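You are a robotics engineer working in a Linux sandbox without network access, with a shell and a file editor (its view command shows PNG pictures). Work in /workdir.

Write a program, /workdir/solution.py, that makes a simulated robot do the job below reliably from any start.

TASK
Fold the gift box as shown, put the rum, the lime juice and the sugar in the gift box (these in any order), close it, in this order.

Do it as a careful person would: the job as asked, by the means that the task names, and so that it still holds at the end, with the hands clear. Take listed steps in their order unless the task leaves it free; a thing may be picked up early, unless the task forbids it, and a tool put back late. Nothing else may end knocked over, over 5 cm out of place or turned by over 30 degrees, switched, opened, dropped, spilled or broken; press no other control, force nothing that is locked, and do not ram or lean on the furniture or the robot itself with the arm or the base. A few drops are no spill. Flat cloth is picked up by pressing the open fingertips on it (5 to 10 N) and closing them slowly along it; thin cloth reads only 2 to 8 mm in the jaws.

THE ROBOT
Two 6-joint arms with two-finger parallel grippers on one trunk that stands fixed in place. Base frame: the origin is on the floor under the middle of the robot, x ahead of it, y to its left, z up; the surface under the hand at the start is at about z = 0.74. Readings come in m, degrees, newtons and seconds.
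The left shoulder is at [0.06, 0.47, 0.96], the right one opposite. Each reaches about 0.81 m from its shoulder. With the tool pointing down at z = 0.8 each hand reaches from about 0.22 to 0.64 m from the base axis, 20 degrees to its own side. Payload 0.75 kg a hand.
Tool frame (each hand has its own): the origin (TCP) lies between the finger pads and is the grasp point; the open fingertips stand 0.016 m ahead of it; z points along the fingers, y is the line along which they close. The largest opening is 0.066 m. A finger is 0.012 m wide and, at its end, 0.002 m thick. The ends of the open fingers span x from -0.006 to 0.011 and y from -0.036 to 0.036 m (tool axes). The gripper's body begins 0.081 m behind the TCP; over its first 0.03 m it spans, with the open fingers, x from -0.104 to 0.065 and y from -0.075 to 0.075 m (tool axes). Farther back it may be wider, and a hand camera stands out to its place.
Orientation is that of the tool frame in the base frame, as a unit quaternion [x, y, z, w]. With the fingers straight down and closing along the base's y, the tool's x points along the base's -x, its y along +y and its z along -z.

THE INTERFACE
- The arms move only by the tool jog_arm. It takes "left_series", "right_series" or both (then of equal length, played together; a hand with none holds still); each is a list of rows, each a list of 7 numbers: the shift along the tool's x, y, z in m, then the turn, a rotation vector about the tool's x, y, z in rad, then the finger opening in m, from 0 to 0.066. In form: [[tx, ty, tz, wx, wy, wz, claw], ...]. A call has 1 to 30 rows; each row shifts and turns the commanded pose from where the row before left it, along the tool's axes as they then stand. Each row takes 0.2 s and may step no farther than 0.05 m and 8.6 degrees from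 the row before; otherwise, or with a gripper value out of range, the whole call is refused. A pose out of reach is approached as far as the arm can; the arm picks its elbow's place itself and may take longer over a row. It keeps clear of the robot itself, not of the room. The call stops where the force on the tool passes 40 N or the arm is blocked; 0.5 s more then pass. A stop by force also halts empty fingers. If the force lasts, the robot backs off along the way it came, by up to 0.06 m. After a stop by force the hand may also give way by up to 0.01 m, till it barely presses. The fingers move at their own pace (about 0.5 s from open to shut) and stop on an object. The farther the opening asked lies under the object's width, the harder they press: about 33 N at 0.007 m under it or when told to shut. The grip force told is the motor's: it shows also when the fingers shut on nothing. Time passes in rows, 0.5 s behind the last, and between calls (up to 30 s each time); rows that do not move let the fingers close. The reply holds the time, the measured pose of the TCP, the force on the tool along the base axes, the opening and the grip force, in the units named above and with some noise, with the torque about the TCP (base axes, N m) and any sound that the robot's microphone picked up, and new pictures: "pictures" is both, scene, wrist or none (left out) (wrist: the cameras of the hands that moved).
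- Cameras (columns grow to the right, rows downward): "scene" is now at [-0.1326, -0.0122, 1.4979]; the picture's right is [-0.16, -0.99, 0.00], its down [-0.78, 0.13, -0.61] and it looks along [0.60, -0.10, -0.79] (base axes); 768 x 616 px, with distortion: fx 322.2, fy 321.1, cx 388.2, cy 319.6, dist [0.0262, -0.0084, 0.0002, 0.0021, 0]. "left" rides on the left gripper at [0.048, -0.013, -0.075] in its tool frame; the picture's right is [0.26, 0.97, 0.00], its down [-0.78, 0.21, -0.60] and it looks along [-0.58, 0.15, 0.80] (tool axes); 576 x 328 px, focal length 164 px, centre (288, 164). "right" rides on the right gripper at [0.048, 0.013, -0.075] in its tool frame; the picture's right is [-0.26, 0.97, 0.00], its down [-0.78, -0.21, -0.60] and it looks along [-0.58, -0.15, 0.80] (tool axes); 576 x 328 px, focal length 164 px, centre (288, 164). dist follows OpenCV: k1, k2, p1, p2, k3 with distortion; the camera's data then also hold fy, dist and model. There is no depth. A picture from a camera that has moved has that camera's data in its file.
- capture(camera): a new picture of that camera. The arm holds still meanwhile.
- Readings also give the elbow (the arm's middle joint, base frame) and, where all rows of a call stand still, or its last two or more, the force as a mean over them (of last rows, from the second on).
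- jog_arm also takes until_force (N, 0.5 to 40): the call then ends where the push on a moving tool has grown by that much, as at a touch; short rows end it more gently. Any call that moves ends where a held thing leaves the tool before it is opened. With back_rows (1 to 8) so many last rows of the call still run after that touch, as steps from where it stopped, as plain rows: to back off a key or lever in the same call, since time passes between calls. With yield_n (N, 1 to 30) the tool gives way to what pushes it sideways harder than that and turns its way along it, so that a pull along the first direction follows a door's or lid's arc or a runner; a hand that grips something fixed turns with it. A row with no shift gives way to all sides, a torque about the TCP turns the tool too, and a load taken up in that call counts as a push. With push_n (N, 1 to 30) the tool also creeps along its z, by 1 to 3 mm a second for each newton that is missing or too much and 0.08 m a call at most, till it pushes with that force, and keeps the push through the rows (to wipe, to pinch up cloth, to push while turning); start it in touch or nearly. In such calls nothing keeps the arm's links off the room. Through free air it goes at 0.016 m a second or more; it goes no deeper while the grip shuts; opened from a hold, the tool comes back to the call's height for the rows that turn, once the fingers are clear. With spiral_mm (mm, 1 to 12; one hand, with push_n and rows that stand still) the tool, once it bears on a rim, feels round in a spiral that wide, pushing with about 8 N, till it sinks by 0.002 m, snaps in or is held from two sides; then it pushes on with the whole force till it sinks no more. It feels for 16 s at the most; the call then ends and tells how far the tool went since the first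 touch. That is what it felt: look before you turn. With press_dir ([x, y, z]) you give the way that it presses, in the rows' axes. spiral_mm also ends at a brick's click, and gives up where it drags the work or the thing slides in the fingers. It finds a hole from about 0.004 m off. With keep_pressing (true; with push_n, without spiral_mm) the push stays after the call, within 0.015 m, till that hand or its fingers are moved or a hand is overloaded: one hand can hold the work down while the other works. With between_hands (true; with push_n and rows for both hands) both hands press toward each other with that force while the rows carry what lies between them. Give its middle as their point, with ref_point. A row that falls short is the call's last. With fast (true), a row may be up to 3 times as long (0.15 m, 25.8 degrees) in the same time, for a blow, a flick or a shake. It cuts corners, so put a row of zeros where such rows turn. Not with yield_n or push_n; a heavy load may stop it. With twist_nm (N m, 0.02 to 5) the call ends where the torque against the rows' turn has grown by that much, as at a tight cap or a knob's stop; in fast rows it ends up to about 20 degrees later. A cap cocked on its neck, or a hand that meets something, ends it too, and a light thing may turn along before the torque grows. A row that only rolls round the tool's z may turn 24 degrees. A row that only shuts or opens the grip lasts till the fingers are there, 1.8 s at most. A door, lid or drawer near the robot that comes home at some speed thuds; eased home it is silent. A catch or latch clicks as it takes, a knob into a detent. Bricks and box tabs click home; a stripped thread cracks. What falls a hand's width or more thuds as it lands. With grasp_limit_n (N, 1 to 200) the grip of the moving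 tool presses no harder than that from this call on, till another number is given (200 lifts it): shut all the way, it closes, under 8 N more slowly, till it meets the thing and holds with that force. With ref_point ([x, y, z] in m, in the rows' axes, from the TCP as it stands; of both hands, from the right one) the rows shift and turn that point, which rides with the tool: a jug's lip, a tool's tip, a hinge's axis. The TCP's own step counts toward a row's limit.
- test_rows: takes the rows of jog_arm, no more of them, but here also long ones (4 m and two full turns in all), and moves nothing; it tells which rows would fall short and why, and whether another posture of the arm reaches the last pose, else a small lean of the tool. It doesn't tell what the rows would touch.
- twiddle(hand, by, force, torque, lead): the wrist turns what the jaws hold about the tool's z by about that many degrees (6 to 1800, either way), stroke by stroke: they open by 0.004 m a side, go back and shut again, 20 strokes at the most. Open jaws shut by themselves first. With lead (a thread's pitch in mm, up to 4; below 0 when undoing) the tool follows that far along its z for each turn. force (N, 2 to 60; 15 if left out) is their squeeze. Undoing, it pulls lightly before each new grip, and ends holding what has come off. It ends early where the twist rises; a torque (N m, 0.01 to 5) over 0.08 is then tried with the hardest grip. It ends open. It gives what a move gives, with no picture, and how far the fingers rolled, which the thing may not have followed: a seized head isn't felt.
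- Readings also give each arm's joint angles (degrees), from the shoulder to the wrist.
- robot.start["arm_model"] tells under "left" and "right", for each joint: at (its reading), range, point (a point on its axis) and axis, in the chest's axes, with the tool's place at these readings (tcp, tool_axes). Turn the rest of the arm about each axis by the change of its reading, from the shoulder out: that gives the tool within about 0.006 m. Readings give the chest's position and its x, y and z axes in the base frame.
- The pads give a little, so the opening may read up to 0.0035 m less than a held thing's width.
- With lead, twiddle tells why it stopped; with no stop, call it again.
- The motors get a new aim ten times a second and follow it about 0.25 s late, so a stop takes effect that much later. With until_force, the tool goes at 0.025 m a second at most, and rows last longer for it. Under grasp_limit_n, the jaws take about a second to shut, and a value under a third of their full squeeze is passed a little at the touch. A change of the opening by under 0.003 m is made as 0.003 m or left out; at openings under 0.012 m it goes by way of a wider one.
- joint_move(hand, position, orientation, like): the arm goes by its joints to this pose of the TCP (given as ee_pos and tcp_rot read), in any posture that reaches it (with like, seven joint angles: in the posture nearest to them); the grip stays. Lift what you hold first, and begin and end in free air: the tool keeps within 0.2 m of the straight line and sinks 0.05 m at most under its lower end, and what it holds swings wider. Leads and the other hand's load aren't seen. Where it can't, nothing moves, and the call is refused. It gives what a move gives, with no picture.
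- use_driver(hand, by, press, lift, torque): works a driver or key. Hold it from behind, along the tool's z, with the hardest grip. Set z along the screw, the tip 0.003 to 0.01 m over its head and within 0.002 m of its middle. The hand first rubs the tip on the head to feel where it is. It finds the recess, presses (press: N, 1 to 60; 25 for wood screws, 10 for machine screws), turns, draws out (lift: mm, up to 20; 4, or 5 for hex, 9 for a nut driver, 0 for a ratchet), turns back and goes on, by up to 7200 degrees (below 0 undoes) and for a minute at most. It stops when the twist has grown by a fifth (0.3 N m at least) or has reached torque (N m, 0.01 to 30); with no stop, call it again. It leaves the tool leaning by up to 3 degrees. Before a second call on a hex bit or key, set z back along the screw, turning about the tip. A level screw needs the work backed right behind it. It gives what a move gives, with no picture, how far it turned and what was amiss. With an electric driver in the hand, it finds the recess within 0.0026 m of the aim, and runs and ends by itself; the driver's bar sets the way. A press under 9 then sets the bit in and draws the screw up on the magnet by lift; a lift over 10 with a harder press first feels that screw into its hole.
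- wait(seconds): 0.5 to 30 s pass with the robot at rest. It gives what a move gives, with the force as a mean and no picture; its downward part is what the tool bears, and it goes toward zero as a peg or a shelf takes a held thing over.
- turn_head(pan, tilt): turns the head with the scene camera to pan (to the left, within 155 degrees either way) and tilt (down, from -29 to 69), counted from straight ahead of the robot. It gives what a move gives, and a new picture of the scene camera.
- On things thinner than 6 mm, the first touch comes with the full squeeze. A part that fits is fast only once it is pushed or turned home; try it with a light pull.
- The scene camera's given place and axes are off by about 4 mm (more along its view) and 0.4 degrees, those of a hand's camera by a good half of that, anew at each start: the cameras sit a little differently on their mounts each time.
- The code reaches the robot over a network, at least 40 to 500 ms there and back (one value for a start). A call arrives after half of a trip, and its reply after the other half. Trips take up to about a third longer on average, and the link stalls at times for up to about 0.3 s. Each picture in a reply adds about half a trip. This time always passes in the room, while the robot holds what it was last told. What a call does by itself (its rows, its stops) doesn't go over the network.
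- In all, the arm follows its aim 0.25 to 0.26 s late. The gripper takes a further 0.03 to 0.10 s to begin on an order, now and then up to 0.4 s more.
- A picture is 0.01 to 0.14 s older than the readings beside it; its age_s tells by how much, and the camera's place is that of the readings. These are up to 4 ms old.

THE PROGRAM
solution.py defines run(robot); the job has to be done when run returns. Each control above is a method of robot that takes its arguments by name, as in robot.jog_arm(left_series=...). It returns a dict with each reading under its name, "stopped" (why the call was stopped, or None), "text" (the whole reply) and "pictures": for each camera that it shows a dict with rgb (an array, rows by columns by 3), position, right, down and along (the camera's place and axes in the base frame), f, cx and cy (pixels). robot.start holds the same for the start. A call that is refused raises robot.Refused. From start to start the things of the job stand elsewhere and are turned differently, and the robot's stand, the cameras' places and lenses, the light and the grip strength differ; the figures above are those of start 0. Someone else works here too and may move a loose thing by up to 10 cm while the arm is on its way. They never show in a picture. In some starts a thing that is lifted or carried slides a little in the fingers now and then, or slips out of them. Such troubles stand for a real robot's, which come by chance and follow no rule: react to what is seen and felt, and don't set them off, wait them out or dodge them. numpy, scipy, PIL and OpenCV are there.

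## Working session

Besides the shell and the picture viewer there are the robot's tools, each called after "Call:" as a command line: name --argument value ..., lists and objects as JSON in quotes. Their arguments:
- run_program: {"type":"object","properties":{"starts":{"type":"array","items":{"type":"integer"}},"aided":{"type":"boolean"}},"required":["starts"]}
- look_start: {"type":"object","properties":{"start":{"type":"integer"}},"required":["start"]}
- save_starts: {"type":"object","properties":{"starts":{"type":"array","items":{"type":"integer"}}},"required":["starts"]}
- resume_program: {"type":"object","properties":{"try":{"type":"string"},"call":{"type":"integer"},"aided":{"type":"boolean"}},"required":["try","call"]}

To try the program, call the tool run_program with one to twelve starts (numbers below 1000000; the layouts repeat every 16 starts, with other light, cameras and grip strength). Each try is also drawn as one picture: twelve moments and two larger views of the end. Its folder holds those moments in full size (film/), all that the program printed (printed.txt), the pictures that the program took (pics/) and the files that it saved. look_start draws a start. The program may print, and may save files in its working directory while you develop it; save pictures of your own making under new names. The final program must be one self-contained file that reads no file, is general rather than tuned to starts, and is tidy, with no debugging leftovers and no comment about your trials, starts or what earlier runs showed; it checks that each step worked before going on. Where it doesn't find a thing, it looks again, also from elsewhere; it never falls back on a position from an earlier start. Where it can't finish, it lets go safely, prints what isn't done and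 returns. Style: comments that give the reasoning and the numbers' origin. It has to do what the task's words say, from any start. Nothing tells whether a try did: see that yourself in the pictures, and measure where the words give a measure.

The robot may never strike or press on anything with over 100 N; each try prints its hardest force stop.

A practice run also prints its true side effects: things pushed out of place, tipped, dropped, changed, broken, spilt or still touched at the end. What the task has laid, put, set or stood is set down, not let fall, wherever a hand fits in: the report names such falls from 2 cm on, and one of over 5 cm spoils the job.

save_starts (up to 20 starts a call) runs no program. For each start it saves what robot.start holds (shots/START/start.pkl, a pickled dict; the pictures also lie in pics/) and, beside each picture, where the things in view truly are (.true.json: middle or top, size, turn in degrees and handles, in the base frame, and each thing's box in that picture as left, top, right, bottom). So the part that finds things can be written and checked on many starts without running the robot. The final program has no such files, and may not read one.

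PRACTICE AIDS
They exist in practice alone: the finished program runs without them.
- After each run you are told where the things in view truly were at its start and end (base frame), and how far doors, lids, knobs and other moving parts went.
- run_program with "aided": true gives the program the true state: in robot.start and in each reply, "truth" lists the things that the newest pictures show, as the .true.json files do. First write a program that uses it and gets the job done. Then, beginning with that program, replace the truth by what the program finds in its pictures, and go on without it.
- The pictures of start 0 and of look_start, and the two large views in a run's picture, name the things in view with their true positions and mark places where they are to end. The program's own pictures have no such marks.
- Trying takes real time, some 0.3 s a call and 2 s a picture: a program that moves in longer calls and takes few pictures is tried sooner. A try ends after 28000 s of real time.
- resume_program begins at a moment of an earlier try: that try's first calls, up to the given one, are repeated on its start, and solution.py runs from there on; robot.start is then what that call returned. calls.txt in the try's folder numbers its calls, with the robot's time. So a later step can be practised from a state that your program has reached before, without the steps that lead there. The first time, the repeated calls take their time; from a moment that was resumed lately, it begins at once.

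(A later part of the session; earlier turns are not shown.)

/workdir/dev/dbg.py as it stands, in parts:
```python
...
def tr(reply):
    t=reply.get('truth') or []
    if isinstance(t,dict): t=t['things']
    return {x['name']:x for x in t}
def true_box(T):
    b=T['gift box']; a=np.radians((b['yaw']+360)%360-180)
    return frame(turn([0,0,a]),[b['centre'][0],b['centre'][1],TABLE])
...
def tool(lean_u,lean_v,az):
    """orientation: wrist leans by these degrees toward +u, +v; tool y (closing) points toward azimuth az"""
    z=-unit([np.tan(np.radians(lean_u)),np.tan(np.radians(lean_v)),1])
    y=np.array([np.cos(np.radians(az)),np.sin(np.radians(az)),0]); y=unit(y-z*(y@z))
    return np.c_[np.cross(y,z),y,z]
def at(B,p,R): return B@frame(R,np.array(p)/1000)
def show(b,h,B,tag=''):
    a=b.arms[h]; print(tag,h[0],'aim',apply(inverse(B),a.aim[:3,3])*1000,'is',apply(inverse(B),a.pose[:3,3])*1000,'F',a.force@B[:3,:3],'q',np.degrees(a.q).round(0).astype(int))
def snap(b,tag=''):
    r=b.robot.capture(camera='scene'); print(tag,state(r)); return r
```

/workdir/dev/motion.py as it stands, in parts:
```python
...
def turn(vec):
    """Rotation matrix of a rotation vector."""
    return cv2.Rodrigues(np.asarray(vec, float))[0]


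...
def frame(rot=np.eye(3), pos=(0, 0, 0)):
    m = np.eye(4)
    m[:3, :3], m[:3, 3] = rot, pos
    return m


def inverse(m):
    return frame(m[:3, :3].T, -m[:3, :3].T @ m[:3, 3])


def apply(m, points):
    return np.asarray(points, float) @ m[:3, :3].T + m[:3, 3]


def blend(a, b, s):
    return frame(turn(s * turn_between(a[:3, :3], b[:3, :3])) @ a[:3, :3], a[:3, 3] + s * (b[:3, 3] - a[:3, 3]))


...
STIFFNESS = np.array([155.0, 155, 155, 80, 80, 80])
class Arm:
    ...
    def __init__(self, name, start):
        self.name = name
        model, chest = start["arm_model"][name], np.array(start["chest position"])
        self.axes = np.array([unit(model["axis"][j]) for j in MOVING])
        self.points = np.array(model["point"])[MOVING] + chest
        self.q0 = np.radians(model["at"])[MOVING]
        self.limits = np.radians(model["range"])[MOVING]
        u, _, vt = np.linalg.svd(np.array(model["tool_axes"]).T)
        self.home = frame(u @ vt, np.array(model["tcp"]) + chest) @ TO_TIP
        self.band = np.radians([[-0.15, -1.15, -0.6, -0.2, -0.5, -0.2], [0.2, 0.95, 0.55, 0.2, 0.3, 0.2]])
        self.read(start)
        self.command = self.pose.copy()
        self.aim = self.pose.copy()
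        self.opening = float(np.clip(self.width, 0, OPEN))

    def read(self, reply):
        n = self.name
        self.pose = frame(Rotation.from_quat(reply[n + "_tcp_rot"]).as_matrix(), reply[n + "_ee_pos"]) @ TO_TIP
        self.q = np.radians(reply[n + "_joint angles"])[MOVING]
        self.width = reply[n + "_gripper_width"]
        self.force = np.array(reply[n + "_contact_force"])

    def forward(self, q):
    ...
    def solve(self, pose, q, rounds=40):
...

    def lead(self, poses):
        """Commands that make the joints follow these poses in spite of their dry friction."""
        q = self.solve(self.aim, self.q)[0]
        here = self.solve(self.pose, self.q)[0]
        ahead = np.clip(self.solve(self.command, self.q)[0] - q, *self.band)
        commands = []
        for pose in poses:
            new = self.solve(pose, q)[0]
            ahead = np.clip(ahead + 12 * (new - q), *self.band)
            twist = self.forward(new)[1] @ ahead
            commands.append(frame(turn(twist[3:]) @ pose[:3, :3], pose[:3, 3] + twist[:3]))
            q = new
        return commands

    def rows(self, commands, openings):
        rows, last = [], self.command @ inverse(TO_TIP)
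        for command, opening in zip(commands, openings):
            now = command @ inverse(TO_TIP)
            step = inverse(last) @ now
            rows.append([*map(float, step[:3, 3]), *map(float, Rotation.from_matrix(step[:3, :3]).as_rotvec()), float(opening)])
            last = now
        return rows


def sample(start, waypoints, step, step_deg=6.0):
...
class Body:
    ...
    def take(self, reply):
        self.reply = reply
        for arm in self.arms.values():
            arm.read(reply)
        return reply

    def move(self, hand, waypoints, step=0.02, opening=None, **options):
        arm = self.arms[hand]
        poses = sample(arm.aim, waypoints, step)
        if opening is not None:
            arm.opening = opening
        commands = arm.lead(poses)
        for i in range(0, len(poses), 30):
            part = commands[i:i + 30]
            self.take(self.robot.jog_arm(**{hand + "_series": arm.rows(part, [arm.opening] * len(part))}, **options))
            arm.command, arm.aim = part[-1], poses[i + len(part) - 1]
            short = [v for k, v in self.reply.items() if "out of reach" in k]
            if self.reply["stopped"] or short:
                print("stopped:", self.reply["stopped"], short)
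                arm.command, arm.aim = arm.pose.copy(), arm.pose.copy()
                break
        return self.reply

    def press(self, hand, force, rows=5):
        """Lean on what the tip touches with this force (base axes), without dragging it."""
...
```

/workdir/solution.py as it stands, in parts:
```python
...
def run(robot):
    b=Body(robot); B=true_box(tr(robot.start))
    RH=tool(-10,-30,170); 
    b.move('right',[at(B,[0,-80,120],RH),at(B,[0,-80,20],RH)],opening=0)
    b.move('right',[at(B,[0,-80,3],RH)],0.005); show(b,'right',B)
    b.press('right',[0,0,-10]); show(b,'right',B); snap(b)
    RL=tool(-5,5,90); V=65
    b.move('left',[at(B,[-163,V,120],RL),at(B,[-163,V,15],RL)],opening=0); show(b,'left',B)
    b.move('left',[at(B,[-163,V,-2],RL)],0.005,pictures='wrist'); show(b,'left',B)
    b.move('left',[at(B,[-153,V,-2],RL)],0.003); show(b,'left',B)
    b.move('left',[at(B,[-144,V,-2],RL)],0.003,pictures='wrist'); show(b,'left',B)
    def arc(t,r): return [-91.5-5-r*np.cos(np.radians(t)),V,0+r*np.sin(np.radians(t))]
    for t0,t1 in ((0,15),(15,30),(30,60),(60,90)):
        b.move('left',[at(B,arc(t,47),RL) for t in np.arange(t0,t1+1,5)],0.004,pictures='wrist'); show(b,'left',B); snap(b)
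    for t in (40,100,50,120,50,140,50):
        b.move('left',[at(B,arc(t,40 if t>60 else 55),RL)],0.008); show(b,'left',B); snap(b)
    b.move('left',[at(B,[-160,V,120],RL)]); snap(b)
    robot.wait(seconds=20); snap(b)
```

```bash
cd /workdir; sed -i 's/RH=tool(-10,-30,170)/RH=tool(-20,-30,170)/' solution.py; cat > dev/pr.sh <<'E'
#!/bin/bash
# show the printed text of the newest run(s)
d=$(ls -d /workdir/runs/* | tail -${2:-1}); for x in $d; do echo $x; head -${1:-200} $x/printed.txt | cut -c1-220; done
E
chmod +x dev/pr.sh
```

```text
(no output)
```

Call:
run_program --starts '[2]' --aided true

```text
start 2: the program ran to its end; ended at 72 s after 34 calls; force stops 0; side effects: kit box is still touched; picture: runs/010_start2/film.png
truly, at the start (base frame, m): gift box middle [0.467, 0.046, 0.741], turned -170.0 degrees; rum middle [0.461, 0.421, 0.751], turned 130.0 degrees; gift box inside top [0.467, 0.044, 0.743], turned -170.0 degrees; lime juice middle [0.501, -0.428, 0.75], turned -160.0 degrees; sugar middle [0.352, -0.358, 0.751], turned 93.0 degrees; gift box right front ear middle [0.329, 0.146, 0.741], turned to -0.0 degrees (shut 90.0, open 0.0); gift box right lid wing middle [0.403, -0.214, 0.741], turned to 0.0 degrees (shut 90.0, open 0.0); gift box right side middle [0.351, 0.025, 0.741], turned to 0.0 degrees (shut 90.0, open 0.0); gift box right back ear middle [0.372, -0.096, 0.741], turned to 0.0 degrees (shut 90.0, open 0.0); gift box lid middle [0.509, -0.192, 0.741], turned to 0.0 degrees (shut 90.0, open 0.0); gift box front wall middle [0.446, 0.167, 0.741], turned to -0.0 degrees (shut 90.0, open 0.0); gift box wall top middle [0.44, 0.196, 0.741], turned to -0.0 degrees (shut 90.0, open 0.0); gift box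 inner wall middle [0.435, 0.225, 0.741], turned to -0.0 degrees (shut 90.0, open 0.0); gift box lid flap middle [0.528, -0.304, 0.741], turned to 0.0 degrees (shut 90.0, open 0.0); gift box back wall middle [0.488, -0.076, 0.741], turned to -0.0 degrees (shut 90.0, open 0.0); gift box left lid wing middle [0.616, -0.177, 0.741], turned to 0.0 degrees (shut 90.0, open 0.0)
truly, at the end (base frame, m): gift box middle [0.469, 0.047, 0.741], turned -170.0 degrees; rum middle [0.461, 0.421, 0.751], turned 130.0 degrees; lime juice middle [0.501, -0.428, 0.75], turned -160.0 degrees; sugar middle [0.352, -0.358, 0.751], turned 93.0 degrees; gift box back wall middle [0.49, -0.074, 0.741], turned to 0.1 degrees (shut 90.0, open 0.0); gift box right back ear middle [0.374, -0.094, 0.742], turned to 0.1 degrees (shut 90.0, open 0.0); gift box left back ear middle [0.606, -0.053, 0.742], turned to 0.1 degrees (shut 90.0, open 0.0); gift box right side middle [0.353, 0.027, 0.742], turned to 0.5 degrees (shut 90.0, open 0.0); gift box left side middle [0.585, 0.068, 0.742], turned to 0.1 degrees (shut 90.0, open 0.0); gift box right front ear middle [0.332, 0.148, 0.742], turned to -0.0 degrees (shut 90.0, open 0.0); gift box lid middle [0.511, -0.19, 0.742], turned to -0.1 degrees (shut 90.0, open 0.0); gift box right lid wing middle [0.405, -0.212, 0.742], turned to -0.0 degrees (shut 90.0, open 0.0); gift box left lid wing middle [0.617, -0.175, 0.742], turned to 0.0 degrees (shut 90.0, open 0.0); gift box front wall middle [0.448, 0.169, 0.742], turned to -0.0 degrees (shut 90.0, open 0.0); gift box wall top middle [0.442, 0.198, 0.742], turned to -0.0 degrees (shut 90.0, open 0.0); gift box left front ear middle [0.564, 0.189, 0.742], turned to -0.0 degrees (shut 90.0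, open 0.0)
truly, parts that move: gift box right front ear turns from 90 (shut) to 0 (open) degrees: -0 at the start, -0 to -0 on the way, -0 at the end; gift box right lid wing turns from 90 (shut) to 0 (open) degrees: 0 at the start, 0 to 0 on the way, -0 at the end; gift box right side turns from 90 (shut) to 0 (open) degrees: 0 at the start, 0 to 0.5 on the way, 0.5 at the end; gift box right back ear turns from 90 (shut) to 0 (open) degrees: 0 at the start, 0 to 0.1 on the way, 0.1 at the end; gift box lid turns from 90 (shut) to 0 (open) degrees: 0 at the start, -0.1 to 0 on the way, -0.1 at the end; gift box front wall turns from 90 (shut) to 0 (open) degrees: -0 at the start, -0 to -0 on the way, -0 at the end; gift box wall top turns from 90 (shut) to 0 (open) degrees: -0 at the start, -0 to -0 on the way, -0 at the end; gift box inner wall turns from 90 (shut) to 0 (open) degrees: -0 at the start, -0 to -0 on the way, -0 at the end
 r aim [  0. -80.   3.] is [  4.7 -79.9   7. ] F [-9.9 -5.8 10.3] q [ 41  49  80  38  24 -78]
 r aim [  4.7 -79.9   7. ] is [  5.1 -80.    6.8] F [ 0.2  0.3 20.7] q [ 41  49  80  38  24 -77]
 box [0.469, 0.048, 0.741] -170.0 t0 
 l aim [-163.   65.   15.] is [-163.6   66.2   14.2] F [ 1.3 -2.1  3.8] q [ 60  33 101  -5  40  74]
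 l aim [-163.   65.   -2.] is [-163.9   66.3   -0.2] F [-2.7  9.1 15.3] q [ 60  35 101  -5  38  74]
 l aim [-153.   65.   -2.] is [-160.2   63.3    0.1] F [-10.9  13.9  13.9] q [ 60  36 100  -4  38  71]
 l aim [-144.   65.   -2.] is [-150.5   61.4    0.1] F [-9.  11.2  9. ] q [58 36 99 -3 39 70]
 l aim [-141.9   65.    12.2] is [-142.5   64.     9.2] F [-1.1 -0.4 -6.4] q [58 35 98 -4 40 70]
 box [0.469, 0.047, 0.741] -170.0 t0 
 l aim [-137.2   65.    23.5] is [-138.2   64.9   19.5] F [-1.2  0.5 -7.1] q [57 34 98 -4 42 69]
 box [0.469, 0.047, 0.741] -170.0 t0 
 l aim [-120.    65.    40.7] is [-120.7   64.5   37.1] F [-1.3  1.3 -5.7] q [55 33 96 -3 45 67]
 box [0.469, 0.047, 0.741] -170.0 t0 
 l aim [-96.5  65.   47. ] is [-98.5  63.7  45.7] F [-5.2 10.6  2.1] q [53 34 93 -3 47 64]
 box [0.469, 0.047, 0.741] -170.0 t0 
 l aim [-138.6   65.    35.4] is [-139.    66.4   31.3] F [  5.2 -11.1  -3.9] q [57 32 98 -4 43 70]
 box [0.469, 0.047, 0.741] -170.0 t0 
 l aim [-89.6  65.   39.4] is [-90.9  62.9  38.3] F [-6.3  9.7  2.1] q [52 35 91 -3 47 63]
 box [0.469, 0.047, 0.741] -170.0 t0 
 l aim [-131.9   65.    42.1] is [-132.7   66.2   37.6] F [  5.6 -11.5  -4.5] q [56 32 97 -4 45 68]
 box [0.469, 0.047, 0.741] -170.0 t0 
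 l aim [-76.5  65.   34.6] is [-78.4  63.5  33.4] F [-7.  10.4  2.2] q [50 37 90 -2 47 61]
 box [0.469, 0.047, 0.741] -170.0 t0 
 l aim [-131.9   65.    42.1] is [-132.9   65.8   38. ] F [  5.5 -11.7  -3.8] q [56 32 97 -3 45 68]
 box [0.469, 0.047, 0.741] -170.0 t0 
 l aim [-65.9  65.   25.7] is [-67.9  63.9  25.1] F [-6.3 10.9  2.7] q [49 38 89 -2 46 60]
 box [0.469, 0.047, 0.741] -170.0 t0 
 l aim [-131.9   65.    42.1] is [-133.1   65.5   37.8] F [  5.8 -11.5  -4.8] q [57 32 97 -4 44 69]
 box [0.469, 0.047, 0.741] -170.0 t0 
 box [0.469, 0.047, 0.741] -170.0 t0 
 box [0.469, 0.047, 0.741] -170.0 t0
```

```bash
cd /workdir; cat > dev/sheet.py <<'E'
import sys,glob,re
from PIL import Image,ImageDraw
# usage: sheet.py run pattern cols [scale] [crop]   run: number or 'last'
runs=sorted(glob.glob('/workdir/runs/*'))
d=runs[-1] if sys.argv[1]=='last' else [r for r in runs if r.split('/')[-1].startswith(sys.argv[1])][0]
fs=[f for f in sorted(glob.glob(d+'/pics/*.png')+glob.glob(d+'/*.png')+glob.glob(d+'/*.jpg')) if re.search(sys.argv[2],f.split('/')[-1])]
cols=int(sys.argv[3]); sc=float(sys.argv[4]) if len(sys.argv)>4 else 1
ims=[]
for f in fs:
    im=Image.open(f).convert('RGB')
    if re.search(r'_(left|right).png',f): im=im.rotate(180)
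    if len(sys.argv)>5: im=im.crop(tuple(map(int,sys.argv[5].split(','))))
    elif '_scene' in f: im=im.crop((180,200,600,440)).resize((576,328),Image.LANCZOS)
    im=im.resize((int(im.width*sc),int(im.height*sc)),Image.LANCZOS)
    ImageDraw.Draw(im).text((3,3),f.split('/')[-1][:-4],fill=(255,0,0),font_size=16); ims.append(im)
w=max(i.width for i in ims);h=max(i.height for i in ims)
W=Image.new('RGB',(w*cols,h*((len(ims)+cols-1)//cols)))
for k,im in enumerate(ims): W.paste(im,(w*(k%cols),h*(k//cols)))
W.save('/tmp/a.png'); print(d,len(ims),W.size)
E
python3 dev/sheet.py last '0(0[1-9]|1[0-3])_left' 3
```

```text
/workdir/runs/010_start2 3 (1728, 328)
```

View /tmp/a.png

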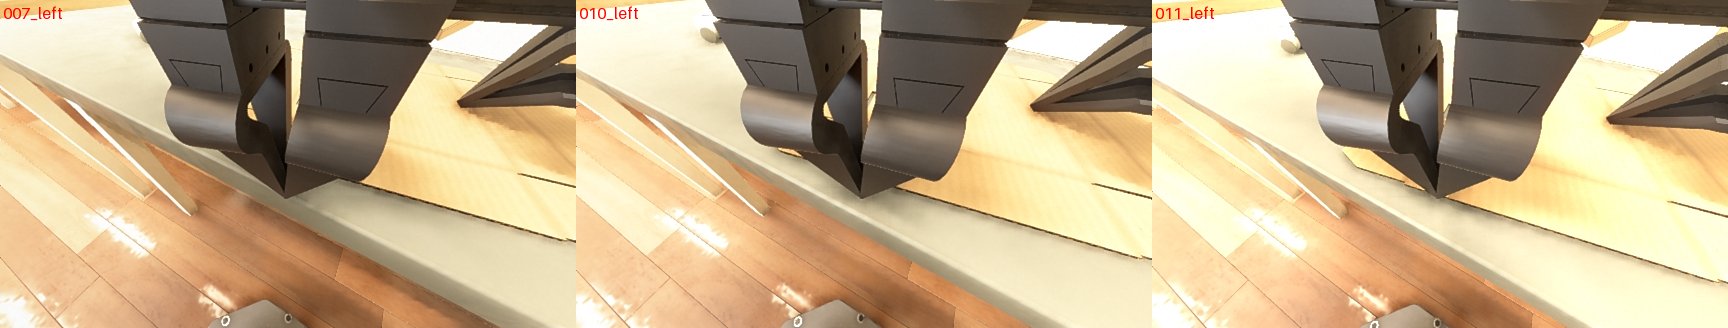

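```bash
cd /workdir; cat dev/motion.py dev/dbg.py > solution.py; cat >> solution.py <<'E'
def run(robot):
    b=Body(robot); B=true_box(tr(robot.start))
    RH=tool(-20,-30,170); 
    b.move('right',[at(B,[0,-80,120],RH),at(B,[0,-80,20],RH)],opening=0)
    b.move('right',[at(B,[0,-80,4],RH)],0.005)
    b.press('right',[0,0,-10]); 
    V=60
    for name,RL,g,front,over in [('x-5',tool(-5,5,90),0,5,10),('x-5',tool(-5,5,90),0,5,18),('x-25',tool(-25,5,90),0,5,14),('y0',tool(-5,5,0),0,2,14),('y-25',tool(-25,5,0),0,2,14),('open-5',tool(-5,5,0),0.04,-20,14),('open-25',tool(-25,5,0),0.04,-18,14)]:
        T=tr(robot.capture(camera='scene')); B[:2,3]=T['gift box']['centre'][:2]
        e=-144.7-front; z0=0 if g==0 else (20*np.sin(np.radians(25 if '25' in name else 5)))
        b.move('left',[at(B,[e-12,V,70],RL),at(B,[e-12,V,15+z0],RL)],opening=g)
        b.move('left',[at(B,[e-12,V,z0-1],RL)],0.005); show(b,'left',B,name)
        b.move('left',[at(B,[e+over,V,z0-1],RL)],0.003); show(b,'left',B)
        b.move('left',[at(B,[e+over,V,z0+14],RL)],0.002); show(b,'left',B); snap(b)
        b.move('left',[at(B,[e-12,V,z0+14],RL)],0.005)
        b.move('left',[at(B,[e-12,V,70],RL)])
E
```

```text
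(no output)
```

Call:
run_program --starts '[2]' --aided true

```text
start 2: the program ran to its end; ended at 101 s after 59 calls; force stops 0; side effects: kit box is still touched; picture: runs/011_start2/film.png
truly, at the start (base frame, m): gift box middle [0.467, 0.046, 0.741], turned -170.0 degrees; rum middle [0.461, 0.421, 0.751], turned 130.0 degrees; gift box inside top [0.467, 0.044, 0.743], turned -170.0 degrees; lime juice middle [0.501, -0.428, 0.75], turned -160.0 degrees; sugar middle [0.352, -0.358, 0.751], turned 93.0 degrees; gift box right front ear middle [0.329, 0.146, 0.741], turned to -0.0 degrees (shut 90.0, open 0.0); gift box right lid wing middle [0.403, -0.214, 0.741], turned to 0.0 degrees (shut 90.0, open 0.0); gift box right side middle [0.351, 0.025, 0.741], turned to 0.0 degrees (shut 90.0, open 0.0); gift box right back ear middle [0.372, -0.096, 0.741], turned to 0.0 degrees (shut 90.0, open 0.0); gift box lid middle [0.509, -0.192, 0.741], turned to 0.0 degrees (shut 90.0, open 0.0); gift box front wall middle [0.446, 0.167, 0.741], turned to -0.0 degrees (shut 90.0, open 0.0); gift box wall top middle [0.44, 0.196, 0.741], turned to -0.0 degrees (shut 90.0, open 0.0); gift box inner wall middle [0.435, 0.225, 0.741], turned to -0.0 degrees (shut 90.0, open 0.0); gift box lid flap middle [0.528, -0.304, 0.741], turned to 0.0 degrees (shut 90.0, open 0.0); gift box back wall middle [0.488, -0.076, 0.741], turned to -0.0 degrees (shut 90.0, open 0.0); gift box left lid wing middle [0.616, -0.177, 0.741], turned to 0.0 degrees (shut 90.0, open 0.0)
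truly, at the end (base frame, m): gift box middle [0.484, 0.043, 0.741], turned -178.0 degrees; rum middle [0.461, 0.421, 0.751], turned 130.0 degrees; gift box inside top [0.485, 0.041, 0.743], turned -178.0 degrees; lime juice middle [0.501, -0.428, 0.75], turned -160.0 degrees; sugar middle [0.352, -0.358, 0.751], turned 93.0 degrees; gift box back wall middle [0.489, -0.08, 0.742], turned to 0.2 degrees (shut 90.0, open 0.0); gift box right side middle [0.366, 0.038, 0.741], turned to 0.1 degrees (shut 90.0, open 0.0); gift box right front ear middle [0.362, 0.161, 0.742], turned to 0.0 degrees (shut 90.0, open 0.0); gift box right back ear middle [0.371, -0.084, 0.742], turned to 0.5 degrees (shut 90.0, open 0.0); gift box left back ear middle [0.607, -0.075, 0.742], turned to 0.1 degrees (shut 90.0, open 0.0); gift box left side middle [0.603, 0.047, 0.742], turned to 0.1 degrees (shut 90.0, open 0.0); gift box lid middle [0.493, -0.198, 0.742], turned to -0.2 degrees (shut 90.0, open 0.0); gift box front wall middle [0.48, 0.166, 0.742], turned to 0.2 degrees (shut 90.0, open 0.0); gift box right lid wing middle [0.386, -0.206, 0.742], turned to 0.0 degrees (shut 90.0, open 0.0); gift box left lid wing middle [0.601, -0.198, 0.742], turned to -0.0 degrees (shut 90.0, open 0.0); gift box wall top middle [0.479, 0.196, 0.742], turned to -0.0 degrees (shut 90.0, open 0.0)
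truly, parts that move: gift box right front ear turns from 90 (shut) to 0 (open) degrees: -0 at the start, -0 to -0 on the way, 0 at the end; gift box right lid wing turns from 90 (shut) to 0 (open) degrees: 0 at the start, 0 to 0 on the way, 0 at the end; gift box right side turns from 90 (shut) to 0 (open) degrees: 0 at the start, 0 to 1.5 on the way, 0.1 at the end; gift box right back ear turns from 90 (shut) to 0 (open) degrees: 0 at the start, 0 to 0.5 on the way, 0.5 at the end; gift box lid turns from 90 (shut) to 0 (open) degrees: 0 at the start, -0.2 to 0 on the way, -0.2 at the end; gift box front wall turns from 90 (shut) to 0 (open) degrees: -0 at the start, -0 to 0.3 on the way, 0.2 at the end; gift box wall top turns from 90 (shut) to 0 (open) degrees: -0 at the start, -0 to -0 on the way, -0 at the end; gift box inner wall turns from 90 (shut) to 0 (open) degrees: -0 at the start, -0 to -0 on the way, -0 at the end
x-5 l aim [-161.7   60.    -1. ] is [-163.2   62.4   -0.1] F [-4.4 10.3 12.3] q [ 60  36 100  -5  39  74]
 l aim [-139.7   60.    -1. ] is [-149.8   56.7    0. ] F [-12.3  12.6  10. ] q [58 37 97 -4 40 70]
 l aim [-139.7   60.    14. ] is [-141.5   59.5   10.6] F [-0.6  0.4 -7.4] q [58 36 97 -4 42 70]
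 box [0.469, 0.047, 0.741] -170.0 t0 RS1
x-5 l aim [-161.7   60.    -1. ] is [-162.2   60.3    0.1] F [-3.3  3.4 14.5] q [60 36 99 -5 39 74]
 l aim [-131.7   60.    -1. ] is [-146.    56.2   -0. ] F [-15.5  13.3   8.9] q [58 38 96 -3 41 69]
 l aim [-131.7   60.    14. ] is [-132.7   59.4   10.7] F [ 0.3 -1.9 -6.1] q [56 36 96 -4 42 68]
 box [0.473, 0.045, 0.741] -172.0 t0 RS1
x-25 l aim [-161.7   60.    -1. ] is [-161.    57.6    3.3] F [-5.7 17.2 16.4] q [ 69  37 103 -41  38 110]
 l aim [-135.7   60.    -1. ] is [-148.3   50.8    3.7] F [-13.8  12.3  15.7] q [ 67  37 101 -40  37 107]
 l aim [-135.7   60.    14. ] is [-136.5   62.9    9.3] F [ 2.2 -9.4 -6.3] q [ 66  36 102 -39  38 105]
 box [0.474, 0.045, 0.741] -173.0 t0 
y0 l aim [-158.7   60.    -1. ] is [-157.5   60.8    0.1] F [-1.1  1.8 13.6] q [ 59  37  98  -5  40 -17]
 l aim [-132.7   60.    -1. ] is [-145.6   56.5    0.3] F [-14.   13.   10.7] q [ 57  38  95  -3  41 -21]
 l aim [-132.7   60.    14. ] is [-133.8   60.2    8.3] F [-1.   1.4 -5.9] q [ 56  37  95  -4  42 -21]
 box [0.475, 0.045, 0.741] -173.0 t0 RS1
y-25 l aim [-158.7   60.    -1. ] is [-158.1   57.7    0.4] F [-3.1 10.7  9.1] q [ 68  37 102 -41  38  22]
 l aim [-132.7   60.    -1. ] is [-144.    51.5    1.2] F [-11.    8.9   9.7] q [ 66  38 101 -40  36  18]
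 l aim [-132.7   60.    14. ] is [-133.7   63.4    9.5] F [  2.8 -10.6  -6.9] q [ 65  36 102 -39  38  16]
 box [0.481, 0.044, 0.741] -176.0 t0 
open-5 l aim [-136.7   60.     0.7] is [-136.7   60.3    2. ] F [-1.7  0.8 11.5] q [ 56  38  94  -4  41 -21]
 l aim [-110.7   60.     0.7] is [-121.6   56.9    2.5] F [-13.3  13.7   9. ] q [ 54  40  91  -3  43 -24]
 l aim [-110.7   60.    15.7] is [-112.2   60.6   10.9] F [-0.7  0.7 -7. ] q [ 53  39  91  -3  45 -25]
 box [0.481, 0.044, 0.741] -176.0 t0 
open-25 l aim [-138.7   60.     7.5] is [-139.    58.8    9.8] F [-4.5 13.8 10.5] q [ 65  37 100 -39  38  16]
 l aim [-112.7   60.     7.5] is [-124.3   51.4   10.2] F [-12.4  10.2  10.3] q [ 63  38  98 -38  37  13]
 l aim [-112.7   60.    22.5] is [-114.    63.    17.9] F [  2.7 -10.4  -7. ] q [ 62  36  99 -37  39  11]
 box [0.484, 0.043, 0.741] -178.0 t0
```

```bash
cd /workdir; cat >> dev/dbg.py <<'E'
def raw(b,h,d,n=3,**kw):
    a=b.arms[h]; goal=a.command.copy(); goal[:3,3]+=np.array(d)/1000
    cs=[blend(a.command,goal,(i+1)/n) for i in range(n)]
    b.take(b.robot.jog_arm(**{h+'_series':a.rows(cs,[a.opening]*n)},**kw)); a.command=goal; a.aim=a.aim.copy(); a.aim[:3,3]+=np.array(d)/1000
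    if b.reply['stopped']: print(b.reply['stopped'])
def ang(b,name,B,h):
    T=tr(b.robot.capture(camera='scene')); a=b.arms[h]
    if 'gift box '+name[0] not in T: T.update(tr(b.robot.capture(camera=h)))
    print('   ',apply(inverse(B),a.pose[:3,3])*1000,'F',a.force@B[:3,:3],'box',apply(inverse(B),T['gift box']['centre'])[:2]*1000 if 'gift box' in T else None,[T.get('gift box '+n,{}).get('now') for n in name])
E
cat dev/motion.py dev/dbg.py > solution.py; cat >> solution.py <<'E'
def run(robot):
    b=Body(robot); B=true_box(tr(robot.start))
    RH=tool(-10,-30,170); 
    b.move('right',[at(B,[20,-30,120],RH),at(B,[20,-30,20],RH)],opening=0)
    b.move('right',[at(B,[20,-30,4],RH)],0.005)
    b.press('right',[0,0,-18]); 
    V=-10
    for name,RL,g,front,over,dz,st in [('slow',tool(-10,15,90),0,5,14,2,0.002),('fast',tool(-10,15,90),0,5,14,10,0.01),('open',tool(-15,10,0),0.04,-20,14,2,0.002)]:
        T=tr(robot.capture(camera='scene')); B=true_box(T); print(name)
        e=-144.7-front; z0=0 if g==0 else 5
        b.move('left',[at(B,[e-8,V,70],RL),at(B,[e-8,V,15+z0],RL)],opening=g)
        b.move('left',[at(B,[e-8,V,z0+1],RL)],0.005); ang(b,['right side'],B,'left')
        b.move('left',[at(B,[e+over,V,z0+1],RL)],0.003); ang(b,['right side'],B,'left')
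        for z in range(dz,11,dz):
            b.move('left',[at(B,[e+over,V,z0+1+z],RL)],st); ang(b,['right side'],B,'left')
        b.move('left',[at(B,[e-12,V,z0+14],RL)],0.005)
        b.move('left',[at(B,[e-12,V,70],RL)])
    T=tr(robot.capture(camera='scene')); B=true_box(T); print('scoop')
    RL=tool(0,55,90); N=['front wall','wall top','inner wall']
    off=np.array([0,-33*np.cos(np.radians(55)),33*np.sin(np.radians(55))])
    b.move('left',[at(B,[-50,200,120],tool(0,20,45)),at(B,off+[0,220,70],RL),at(B,off+[0,220,15],RL)],opening=0.066)
    b.move('left',[at(B,off+[0,220,1],RL)],0.005,pictures='wrist'); ang(b,N,B,'left')
    for v,z in ((205,1),(195,1),(195,3),(195,5),(195,7),(195,10),(180,10)):
        b.move('left',[at(B,off+[0,v,z],RL)],0.003,pictures='wrist'); ang(b,N,B,'left')
E
```

```text
(no output)
```

Call:
run_program --starts '[2]' --aided true

```text
start 2: the program ran to its end; ended at 89 s after 69 calls; force stops 1, the hardest at 40 N; side effects: kit box is still touched; picture: runs/012_start2/film.png
truly, at the start (base frame, m): gift box middle [0.467, 0.046, 0.741], turned -170.0 degrees; rum middle [0.461, 0.421, 0.751], turned 130.0 degrees; gift box inside top [0.467, 0.044, 0.743], turned -170.0 degrees; lime juice middle [0.501, -0.428, 0.75], turned -160.0 degrees; sugar middle [0.352, -0.358, 0.751], turned 93.0 degrees; gift box right front ear middle [0.329, 0.146, 0.741], turned to -0.0 degrees (shut 90.0, open 0.0); gift box right lid wing middle [0.403, -0.214, 0.741], turned to 0.0 degrees (shut 90.0, open 0.0); gift box right side middle [0.351, 0.025, 0.741], turned to 0.0 degrees (shut 90.0, open 0.0); gift box right back ear middle [0.372, -0.096, 0.741], turned to 0.0 degrees (shut 90.0, open 0.0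); gift box lid middle [0.509, -0.192, 0.741], turned to 0.0 degrees (shut 90.0, open 0.0); gift box front wall middle [0.446, 0.167, 0.741], turned to -0.0 degrees (shut 90.0, open 0.0); gift box wall top middle [0.44, 0.196, 0.741], turned to -0.0 degrees (shut 90.0, open 0.0); gift box inner wall middle [0.435, 0.225, 0.741], turned to -0.0 degrees (shut 90.0, open 0.0); gift box lid flap middle [0.528, -0.304, 0.741], turned to 0.0 degrees (shut 90.0, open 0.0); gift box back wall middle [0.488, -0.076, 0.741], turned to -0.0 degrees (shut 90.0, open 0.0); gift box left lid wing middle [0.616, -0.177, 0.741], turned to 0.0 degrees (shut 90.0, open 0.0)
truly, at the end (base frame, m): gift box middle [0.469, 0.047, 0.741], turned -170.0 degrees; rum middle [0.461, 0.421, 0.751], turned 130.0 degrees; gift box inside top [0.469, 0.046, 0.743], turned -170.0 degrees; lime juice middle [0.501, -0.428, 0.75], turned -160.0 degrees; sugar middle [0.352, -0.358, 0.751], turned 93.0 degrees; gift box wall top middle [0.442, 0.198, 0.741], turned to -0.0 degrees (shut 90.0, open 0.0); gift box inner wall middle [0.437, 0.227, 0.741], turned to 0.0 degrees (shut 90.0, open 0.0); gift box front wall middle [0.447, 0.169, 0.741], turned to -0.0 degrees (shut 90.0, open 0.0); gift box back wall middle [0.49, -0.074, 0.742], turned to 0.1 degrees (shut 90.0, open 0.0); gift box left side middle [0.585, 0.068, 0.742], turned to 0.1 degrees (shut 90.0, open 0.0); gift box left front ear middle [0.564, 0.189, 0.742], turned to 0.0 degrees (shut 90.0, open 0.0); gift box left back ear middle [0.606, -0.053, 0.742], turned to 0.1 degrees (shut 90.0, open 0.0); gift box right side middle [0.352, 0.027, 0.742], turned to 0.3 degrees (shut 90.0, open 0.0); gift box right front ear middle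 [0.331, 0.148, 0.742], turned to -0.0 degrees (shut 90.0, open 0.0); gift box right back ear middle [0.374, -0.094, 0.742], turned to 0.2 degrees (shut 90.0, open 0.0); gift box lid middle [0.51, -0.19, 0.742], turned to -0.1 degrees (shut 90.0, open 0.0)
truly, parts that move: gift box right front ear turns from 90 (shut) to 0 (open) degrees: -0 at the start, -0 to -0 on the way, -0 at the end; gift box right lid wing turns from 90 (shut) to 0 (open) degrees: 0 at the start, 0 to 0 on the way, 0 at the end; gift box right side turns from 90 (shut) to 0 (open) degrees: 0 at the start, 0 to 0.3 on the way, 0.3 at the end; gift box right back ear turns from 90 (shut) to 0 (open) degrees: 0 at the start, 0 to 0.2 on the way, 0.2 at the end; gift box lid turns from 90 (shut) to 0 (open) degrees: 0 at the start, -0.1 to 0 on the way, -0.1 at the end; gift box front wall turns from 90 (shut) to 0 (open) degrees: -0 at the start, -0 to -0 on the way, -0 at the end; gift box wall top turns from 90 (shut) to 0 (open) degrees: -0 at the start, -0 to -0 on the way, -0 at the end; gift box inner wall turns from 90 (shut) to 0 (open) degrees: -0 at the start, -0 to -0 on the way, 0 at the end
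slow
stopped: stopped in row 2 (right hand): the force on the tool passed its limit at 40 N (the readings are from after the stop); the commanded pose is now the measured one []
    [-156.9  -14.6   10.2] F [-2.   8.4  4.4] box [1.2 0.8] [0.3]
    [-134.4  -14.4    8.4] F [-4.8 11.   3.4] box [1.2 0.8] [0.3]
    [-133.7  -13.6    8.6] F [ 0.8 -4.6 -6.2] box [1.2 0.8] [0.3]
    [-133.6  -13.3    8.9] F [ 3.5 -8.6 -6.4] box [1.2 0.8] [0.3]
    [-133.5  -14.2   11.5] F [  3.1 -10.3  -7. ] box [1.2 0.8] [0.3]
    [-133.6  -14.1   14. ] F [  4.5 -11.4  -6.5] box [ 1.  -0.2] [0.3]
    [-133.9  -12.4   14.7] F [ 3.1 -8.6 -6.7] box [ 1.  -0.2] [0.3]
fast
    [-156.9  -13.     7.5] F [-1.6  8.   4.5] box [0. 0.] [0.3]
    [-135.2  -13.7    7.9] F [-4.9 10.8  3.5] box [0. 0.] [0.3]
    [-134.5  -12.7   14.6] F [ 3.6 -9.7 -6.2] box [0. 0.] [0.3]
open
    [-133.1  -10.7    9.3] F [-2.7  9.7  4.3] box [0. 0.] [0.3]
    [-109.3  -13.6   13. ] F [-4.7 12.2  2.7] box [0. 0.] [0.3]
    [-108.9  -13.8   14. ] F [ 1.  -4.7 -4.2] box [0. 0.] [0.3]
    [-108.6  -13.8   14.4] F [ 1.2 -3.7 -5.9] box [0. 0.] [0.3]
    [-108.5  -12.9   14.8] F [ 0.5 -0.8 -6.5] box [0. 0.] [0.3]
    [-108.6  -12.6   15.7] F [ 0.7 -1.8 -6.3] box [0. 0.] [0.3]
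    [-108.5  -12.7   17.7] F [ 0.4 -2.2 -7. ] box [0. 0.] [0.3]
scoop
    [  1.2 194.3  33.4] F [-5.8  4.2  5. ] box [0. 0.] [-0.0, -0.0, 0.0]
    [  1.3 178.6  32.1] F [-7.4  4.3  5.4] box [0. 0.] [-0.0, -0.0, 0.0]
    [  1.  169.4  32.2] F [-6.2  4.4  5.4] box [0. 0.] [-0.0, -0.0, 0.0]
    [ -0.9 170.3  31.3] F [ 6.8 -1.9 -8. ] box [0. 0.] [-0.0, -0.0, 0.0]
    [ -1.6 170.4  32.8] F [ 7.7 -3.6 -9.3] box [0. 0.] [-0.0, -0.0, 0.0]
    [ -1.7 170.4  34.9] F [ 7.5 -2.2 -9.7] box [0. 0.] [-0.0, -0.0, 0.0]
    [ -1.9 170.5  38.3] F [ 6.7 -2.7 -9. ] box [0. 0.] [-0.0, -0.0, 0.0]
    [  1.7 155.1  41.3] F [-6.9  4.   4.9] box [0. 0.] [-0.0, -0.0, 0.0]
```

```bash
cd /workdir; python3 - <<'E'
s=open('dev/motion.py').read()
a=s.index('    def lead(self'); b=s.index('    def rows(self')
s=s[:a]+'''    def lead(self, poses, forces):
        """Commands that make the joints follow these poses and push with these forces."""
        q = self.solve(self.aim, self.q)[0]
        commands = []
        for pose, force in zip(poses, forces):
            new = self.solve(pose, q)[0]
            jac = self.forward(new)[1]
            load = jac[:3].T @ force / STIFFNESS
            self.slack = np.clip(self.slack + 12 * (new - q) + 3 * (load - self.load), *self.band)
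            self.load = load
            twist = jac @ (self.slack + load)
            commands.append(frame(turn(twist[3:]) @ pose[:3, :3], pose[:3, 3] + twist[:3]))
            q = new
        return commands

'''+s[b:]
s=s.replace("        self.aim = self.pose.copy()\n        self.opening","        self.aim = self.pose.copy()\n        self.slack, self.load, self.push = np.zeros(6), np.zeros(6), np.zeros(3)\n        self.opening")
a=s.index('    def move(self')
s=s[:a]+'''    def move(self, hand, waypoints, step=0.02, opening=None, push=None, **options):
        arm = self.arms[hand]
        poses = sample(arm.aim, waypoints, step)
        if opening is not None:
            arm.opening = opening
        forces = [np.zeros(3) if push is None else push(p) if callable(push) else np.array(push, float) for p in poses]
        commands = arm.lead(poses, forces)
        for i in range(0, len(poses), 30):
            part = commands[i:i + 30]
            self.take(self.robot.jog_arm(**{hand + "_series": arm.rows(part, [arm.opening] * len(part))}, **options))
            arm.command, arm.aim = part[-1], poses[i + len(part) - 1]
            short = [v for k, v in self.reply.items() if "out of reach" in k]
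            if self.reply["stopped"] or short:
                raise RuntimeError(str((self.reply["stopped"], short)))
        return self.reply

    def press(self, hand, force, rows=5):
        """Lean on what the tip touches with this force (base axes), without dragging it."""
        arm = self.arms[hand]
        arm.aim = arm.pose.copy()
        goal = arm.lead([arm.aim], [np.array(force, float)])[0]
        part = [blend(arm.command, goal, (i + 1) / rows) for i in range(rows)]
        self.take(self.robot.jog_arm(**{hand + "_series": arm.rows(part, [arm.opening] * rows)}))
        arm.command = goal
        if self.reply["stopped"]:
            raise RuntimeError(self.reply["stopped"])
'''
open('dev/motion.py','w').write(s)
s=open('dev/dbg.py').read()
s=s.replace("'F',a.force@B[:3,:3],'box'","'F',a.force@B[:3,:3],'e',np.degrees(a.solve(a.command,a.q)[0]-a.solve(a.pose,a.q)[0])[[0,1,2,4]],'box'")
open('dev/dbg.py','w').write(s)
E
cat dev/motion.py dev/dbg.py > solution.py; cat >> solution.py <<'E'
def run(robot):
    b=Body(robot); B=true_box(tr(robot.start)); L=b.arms['left']
    RH=tool(-10,-30,170); 
    b.move('right',[at(B,[20,-30,120],RH),at(B,[20,-30,20],RH)],opening=0)
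    b.move('right',[at(B,[20,-30,5],RH)],0.005)
    b.press('right',[0,0,-12]);  ang(b,['right side'],B,'right')
    V=-10
    for name,RL,g,front,F,dz,st in [('slow',tool(-10,15,90),0,5,6,2,0.002),('fast',tool(-10,15,90),0,5,6,10,0.01),('open',tool(-15,10,0),0.04,-20,6,2,0.002)]:
        T=tr(robot.capture(camera='scene')); B=true_box(T); print(name)
        e=-144.7-front; z0=0 if g==0 else 5
        b.move('left',[at(B,[e-8,V,70],RL),at(B,[e-8,V,15+z0],RL)],opening=g)
        b.move('left',[at(B,[e-8,V,z0+1],RL)],0.005); ang(b,['right side'],B,'left')
        b.move('left',[at(B,[e+12,V,z0+1],RL)],0.003); ang(b,['right side'],B,'left')
        b.press('left',B[:3,:3]@[F,0,-1]); ang(b,['right side'],B,'left')
        P=L.aim.copy()
        for z in range(dz,11,dz):
            b.move('left',[frame(pos=[0,0,z/1000])@P],st,push=B[:3,:3]@[F,0,0]); ang(b,['right side'],B,'left')
        b.move('left',[at(B,[e-12,V,z0+14],RL)],0.005)
        b.move('left',[at(B,[e-12,V,70],RL)])
    T=tr(robot.capture(camera='scene')); B=true_box(T); print('scoop')
    RL=tool(0,55,90); N=['front wall','wall top','inner wall']
    off=np.array([0,-33*np.cos(np.radians(55)),33*np.sin(np.radians(55))])
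    b.move('left',[at(B,[-50,200,120],tool(0,20,45)),at(B,off+[0,220,70],RL),at(B,off+[0,220,15],RL)],opening=0.066)
    b.move('left',[at(B,off+[0,220,1],RL)],0.005,pictures='wrist'); ang(b,N,B,'left')
    for v,z in ((205,1),(195,1),(195,3),(195,5),(195,7),(195,10),(180,10)):
        b.move('left',[at(B,off+[0,v,z],RL)],0.003,pictures='wrist'); ang(b,N,B,'left')
E
```

```text
(no output)
```

Call:
run_program --starts '[2]' --aided true

```text
start 2: the program ran to its end; ended at 83 s after 74 calls; force stops 0; side effects: kit box is still touched; picture: runs/013_start2/film.png
truly, at the start (base frame, m): gift box middle [0.467, 0.046, 0.741], turned -170.0 degrees; rum middle [0.461, 0.421, 0.751], turned 130.0 degrees; gift box inside top [0.467, 0.044, 0.743], turned -170.0 degrees; lime juice middle [0.501, -0.428, 0.75], turned -160.0 degrees; sugar middle [0.352, -0.358, 0.751], turned 93.0 degrees; gift box right front ear middle [0.329, 0.146, 0.741], turned to -0.0 degrees (shut 90.0, open 0.0); gift box right lid wing middle [0.403, -0.214, 0.741], turned to 0.0 degrees (shut 90.0, open 0.0); gift box right side middle [0.351, 0.025, 0.741], turned to 0.0 degrees (shut 90.0, open 0.0); gift box right back ear middle [0.372, -0.096, 0.741], turned to 0.0 degrees (shut 90.0, open 0.0); gift box lid middle [0.509, -0.192, 0.741], turned to 0.0 degrees (shut 90.0, open 0.0); gift box front wall middle [0.446, 0.167, 0.741], turned to -0.0 degrees (shut 90.0, open 0.0); gift box wall top middle [0.44, 0.196, 0.741], turned to -0.0 degrees (shut 90.0, open 0.0); gift box inner wall middle [0.435, 0.225, 0.741], turned to -0.0 degrees (shut 90.0, open 0.0); gift box lid flap middle [0.528, -0.304, 0.741], turned to 0.0 degrees (shut 90.0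, open 0.0); gift box back wall middle [0.488, -0.076, 0.741], turned to -0.0 degrees (shut 90.0, open 0.0); gift box left lid wing middle [0.616, -0.177, 0.741], turned to 0.0 degrees (shut 90.0, open 0.0)
truly, at the end (base frame, m): gift box middle [0.468, 0.047, 0.741], turned -170.0 degrees; rum middle [0.461, 0.421, 0.751], turned 130.0 degrees; gift box inside top [0.469, 0.045, 0.743], turned -170.0 degrees; lime juice middle [0.501, -0.428, 0.75], turned -160.0 degrees; sugar middle [0.352, -0.358, 0.751], turned 93.0 degrees; gift box wall top middle [0.442, 0.198, 0.742], turned to -0.0 degrees (shut 90.0, open 0.0); gift box inner wall middle [0.437, 0.227, 0.742], turned to -0.0 degrees (shut 90.0, open 0.0); gift box front wall middle [0.447, 0.168, 0.741], turned to -0.0 degrees (shut 90.0, open 0.0); gift box back wall middle [0.49, -0.075, 0.741], turned to 0.1 degrees (shut 90.0, open 0.0); gift box left side middle [0.585, 0.067, 0.742], turned to 0.1 degrees (shut 90.0, open 0.0); gift box left front ear middle [0.564, 0.188, 0.742], turned to -0.0 degrees (shut 90.0, open 0.0); gift box left back ear middle [0.606, -0.054, 0.742], turned to 0.1 degrees (shut 90.0, open 0.0); gift box right front ear middle [0.331, 0.147, 0.742], turned to -0.0 degrees (shut 90.0, open 0.0); gift box right side middle [0.352, 0.027, 0.742], turned to 0.8 degrees (shut 90.0, open 0.0); gift box right back ear middle [0.373, -0.094, 0.742], turned to 0.1 degrees (shut 90.0, open 0.0); gift box lid middle [0.51, -0.191, 0.742], turned to -0.1 degrees (shut 90.0, open 0.0)
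truly, parts that move: gift box right front ear turns from 90 (shut) to 0 (open) degrees: -0 at the start, -0 to -0 on the way, -0 at the end; gift box right lid wing turns from 90 (shut) to 0 (open) degrees: 0 at the start, 0 to 0 on the way, 0 at the end; gift box right side turns from 90 (shut) to 0 (open) degrees: 0 at the start, 0 to 3.3 on the way, 0.8 at the end; gift box right back ear turns from 90 (shut) to 0 (open) degrees: 0 at the start, 0 to 0.1 on the way, 0.1 at the end; gift box lid turns from 90 (shut) to 0 (open) degrees: 0 at the start, -0.1 to 0 on the way, -0.1 at the end; gift box front wall turns from 90 (shut) to 0 (open) degrees: -0 at the start, -0 to -0 on the way, -0 at the end; gift box wall top turns from 90 (shut) to 0 (open) degrees: -0 at the start, -0 to -0 on the way, -0 at the end; gift box inner wall turns from 90 (shut) to 0 (open) degrees: -0 at the start, -0 to -0 on the way, -0 at the end
x [0. 0.] [0.0]
    [-151.3  -15.6    2.3] F [-9.9  7.2  6.1] e [-1.5  1.  -0.3 -0.2] box [0. 0.] [0.0]
    [-151.   -17.7    2.2] F [-9.8  6.   5. ] e [-1.3  0.7 -0.2 -0.5] box [0. 0.] [0.0]
    [-151.2  -17.9    3. ] F [-6.3  0.6 -4.5] e [-1.3 -1.8 -0.1 -0.4] box [0. 0.] [0.0]
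    [-151.3  -18.3    3.5] F [-5.1 -4.5 -6.8] e [-1.3 -2.  -0.  -0. ] box [0. 0.] [0.0]
    [-140.8  -15.7    5.9] F [ 1.7 -5.  -6.9] e [-0.2 -2.   0.1  0.1] box [0. 0.] [0.0]
    [-140.6  -16.7    8.5] F [ 1.7 -9.1 -6.6] e [-0.2 -2.   0.3  0.2] box [0. 0.] [0.0]
    [-140.2  -17.    11. ] F [ 2.3 -9.9 -6.5] e [-0.2 -1.9  0.2  0.5] box [0. 0.] [0.0]
fast
    [-157.3   -9.3    2.3] F [-5.6 14.6 14.3] e [-0.1  1.1 -0.2 -0.9] box [0. 0.] [0.0]
    [-151.3  -16.9    2.4] F [-11.1  10.8   7.9] e [-1.6  0.8  0.1 -0.3] box [0. 0.] [0.0]
    [-151.1  -19.3    2.4] F [-9.5  5.2  6.7] e [-1.3  0.7 -0.2 -0.4] box [0. 0.] [0.0]
    [-142.3  -15.9    8.6] F [ 1.5 -1.1 -6.6] e [-0.4 -2.  -0.2  0.3] box [0. 0.] [0.0]
open
    [-134.    -8.5    6.9] F [-5.  15.7 13.4] e [-0.   1.1  0.3 -1.3] box [0. 0.] [0.0]
    [-128.7  -16.6    7. ] F [-12.6  11.8   7.2] e [-1.8  1.  -0.2 -0.3] box [0. 0.] [0.0]
    [-128.3  -19.3    7.1] F [-12.5  11.6   7. ] e [-1.3  0.8 -0.3  0.2] box [0. 0.] [0.0]
    [-128.6  -19.7    8.8] F [-7.4  1.6 -3.8] e [-1.3 -1.7  0.1 -0.3] box [0. 0.] [0.1]
    [-127.9  -20.     9.5] F [-6.6  2.  -5.2] e [-1.2 -1.9  0.3 -0.1] box [0. 0.] [0.4]
    [-127.8  -20.     9.9] F [-4.9 -8.  -5.7] e [-1.2 -2.2  0.4 -0.1] box [0. 0.] [0.8]
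    [-127.9  -19.7   10.3] F [-4.6 -8.2 -7. ] e [-1.2 -2.3  0.4  0.1] box [0. 0.] [1.2]
    [-127.6  -19.9   12.2] F [ -3.7 -12.9  -6.6] e [-1.1 -2.4  0.5  0.1] box [0. 0.] [3.3]
scoop
    [ -0.3 197.   26.9] F [-6.7  2.9  4.9] e [-0.6  0.4 -0.1 -0.7] box [0. 0.] [-0.0, -0.0, -0.0]
    [ -1.1 182.1  25.9] F [-6.4  4.6  5.4] e [-0.3  0.3 -0.4 -0.6] box [0. 0.] [-0.0, -0.0, -0.0]
    [ -1.3 173.3  25.8] F [-4.7  3.8  5.4] e [-0.1  0.4 -0.4 -0.8] box [0. 0.] [-0.0, -0.0, -0.0]
    [ -2.7 173.4  25. ] F [ 6.3 -2.5 -7.4] e [-0.2 -2.1  0.8 -0.7] box [0. 0.] [-0.0, -0.0, -0.0]
    [ -3.4 173.6  25.7] F [ 7.3 -3.2 -8.4] e [-0.2 -2.3  0.8 -0.7] box [0. 0.] [-0.0, -0.0, -0.0]
    [ -3.9 173.7  28.5] F [ 8.2 -2.1 -8.2] e [-0.2 -2.1  0.7 -0.7] box [0. 0.] [-0.0, -0.0, -0.0]
    [ -4.1 173.5  31.3] F [ 7.7 -3.2 -8. ] e [-0.3 -2.1  0.6 -0.7] box [0. 0.] [-0.0, -0.0, -0.0]
    [ -1.4 157.6  34.2] F [-6.5  3.9  5.4] e [-0.2  0.2 -0.3 -0.8] box [0. 0.] [-0.0, -0.0, -0.0]
```

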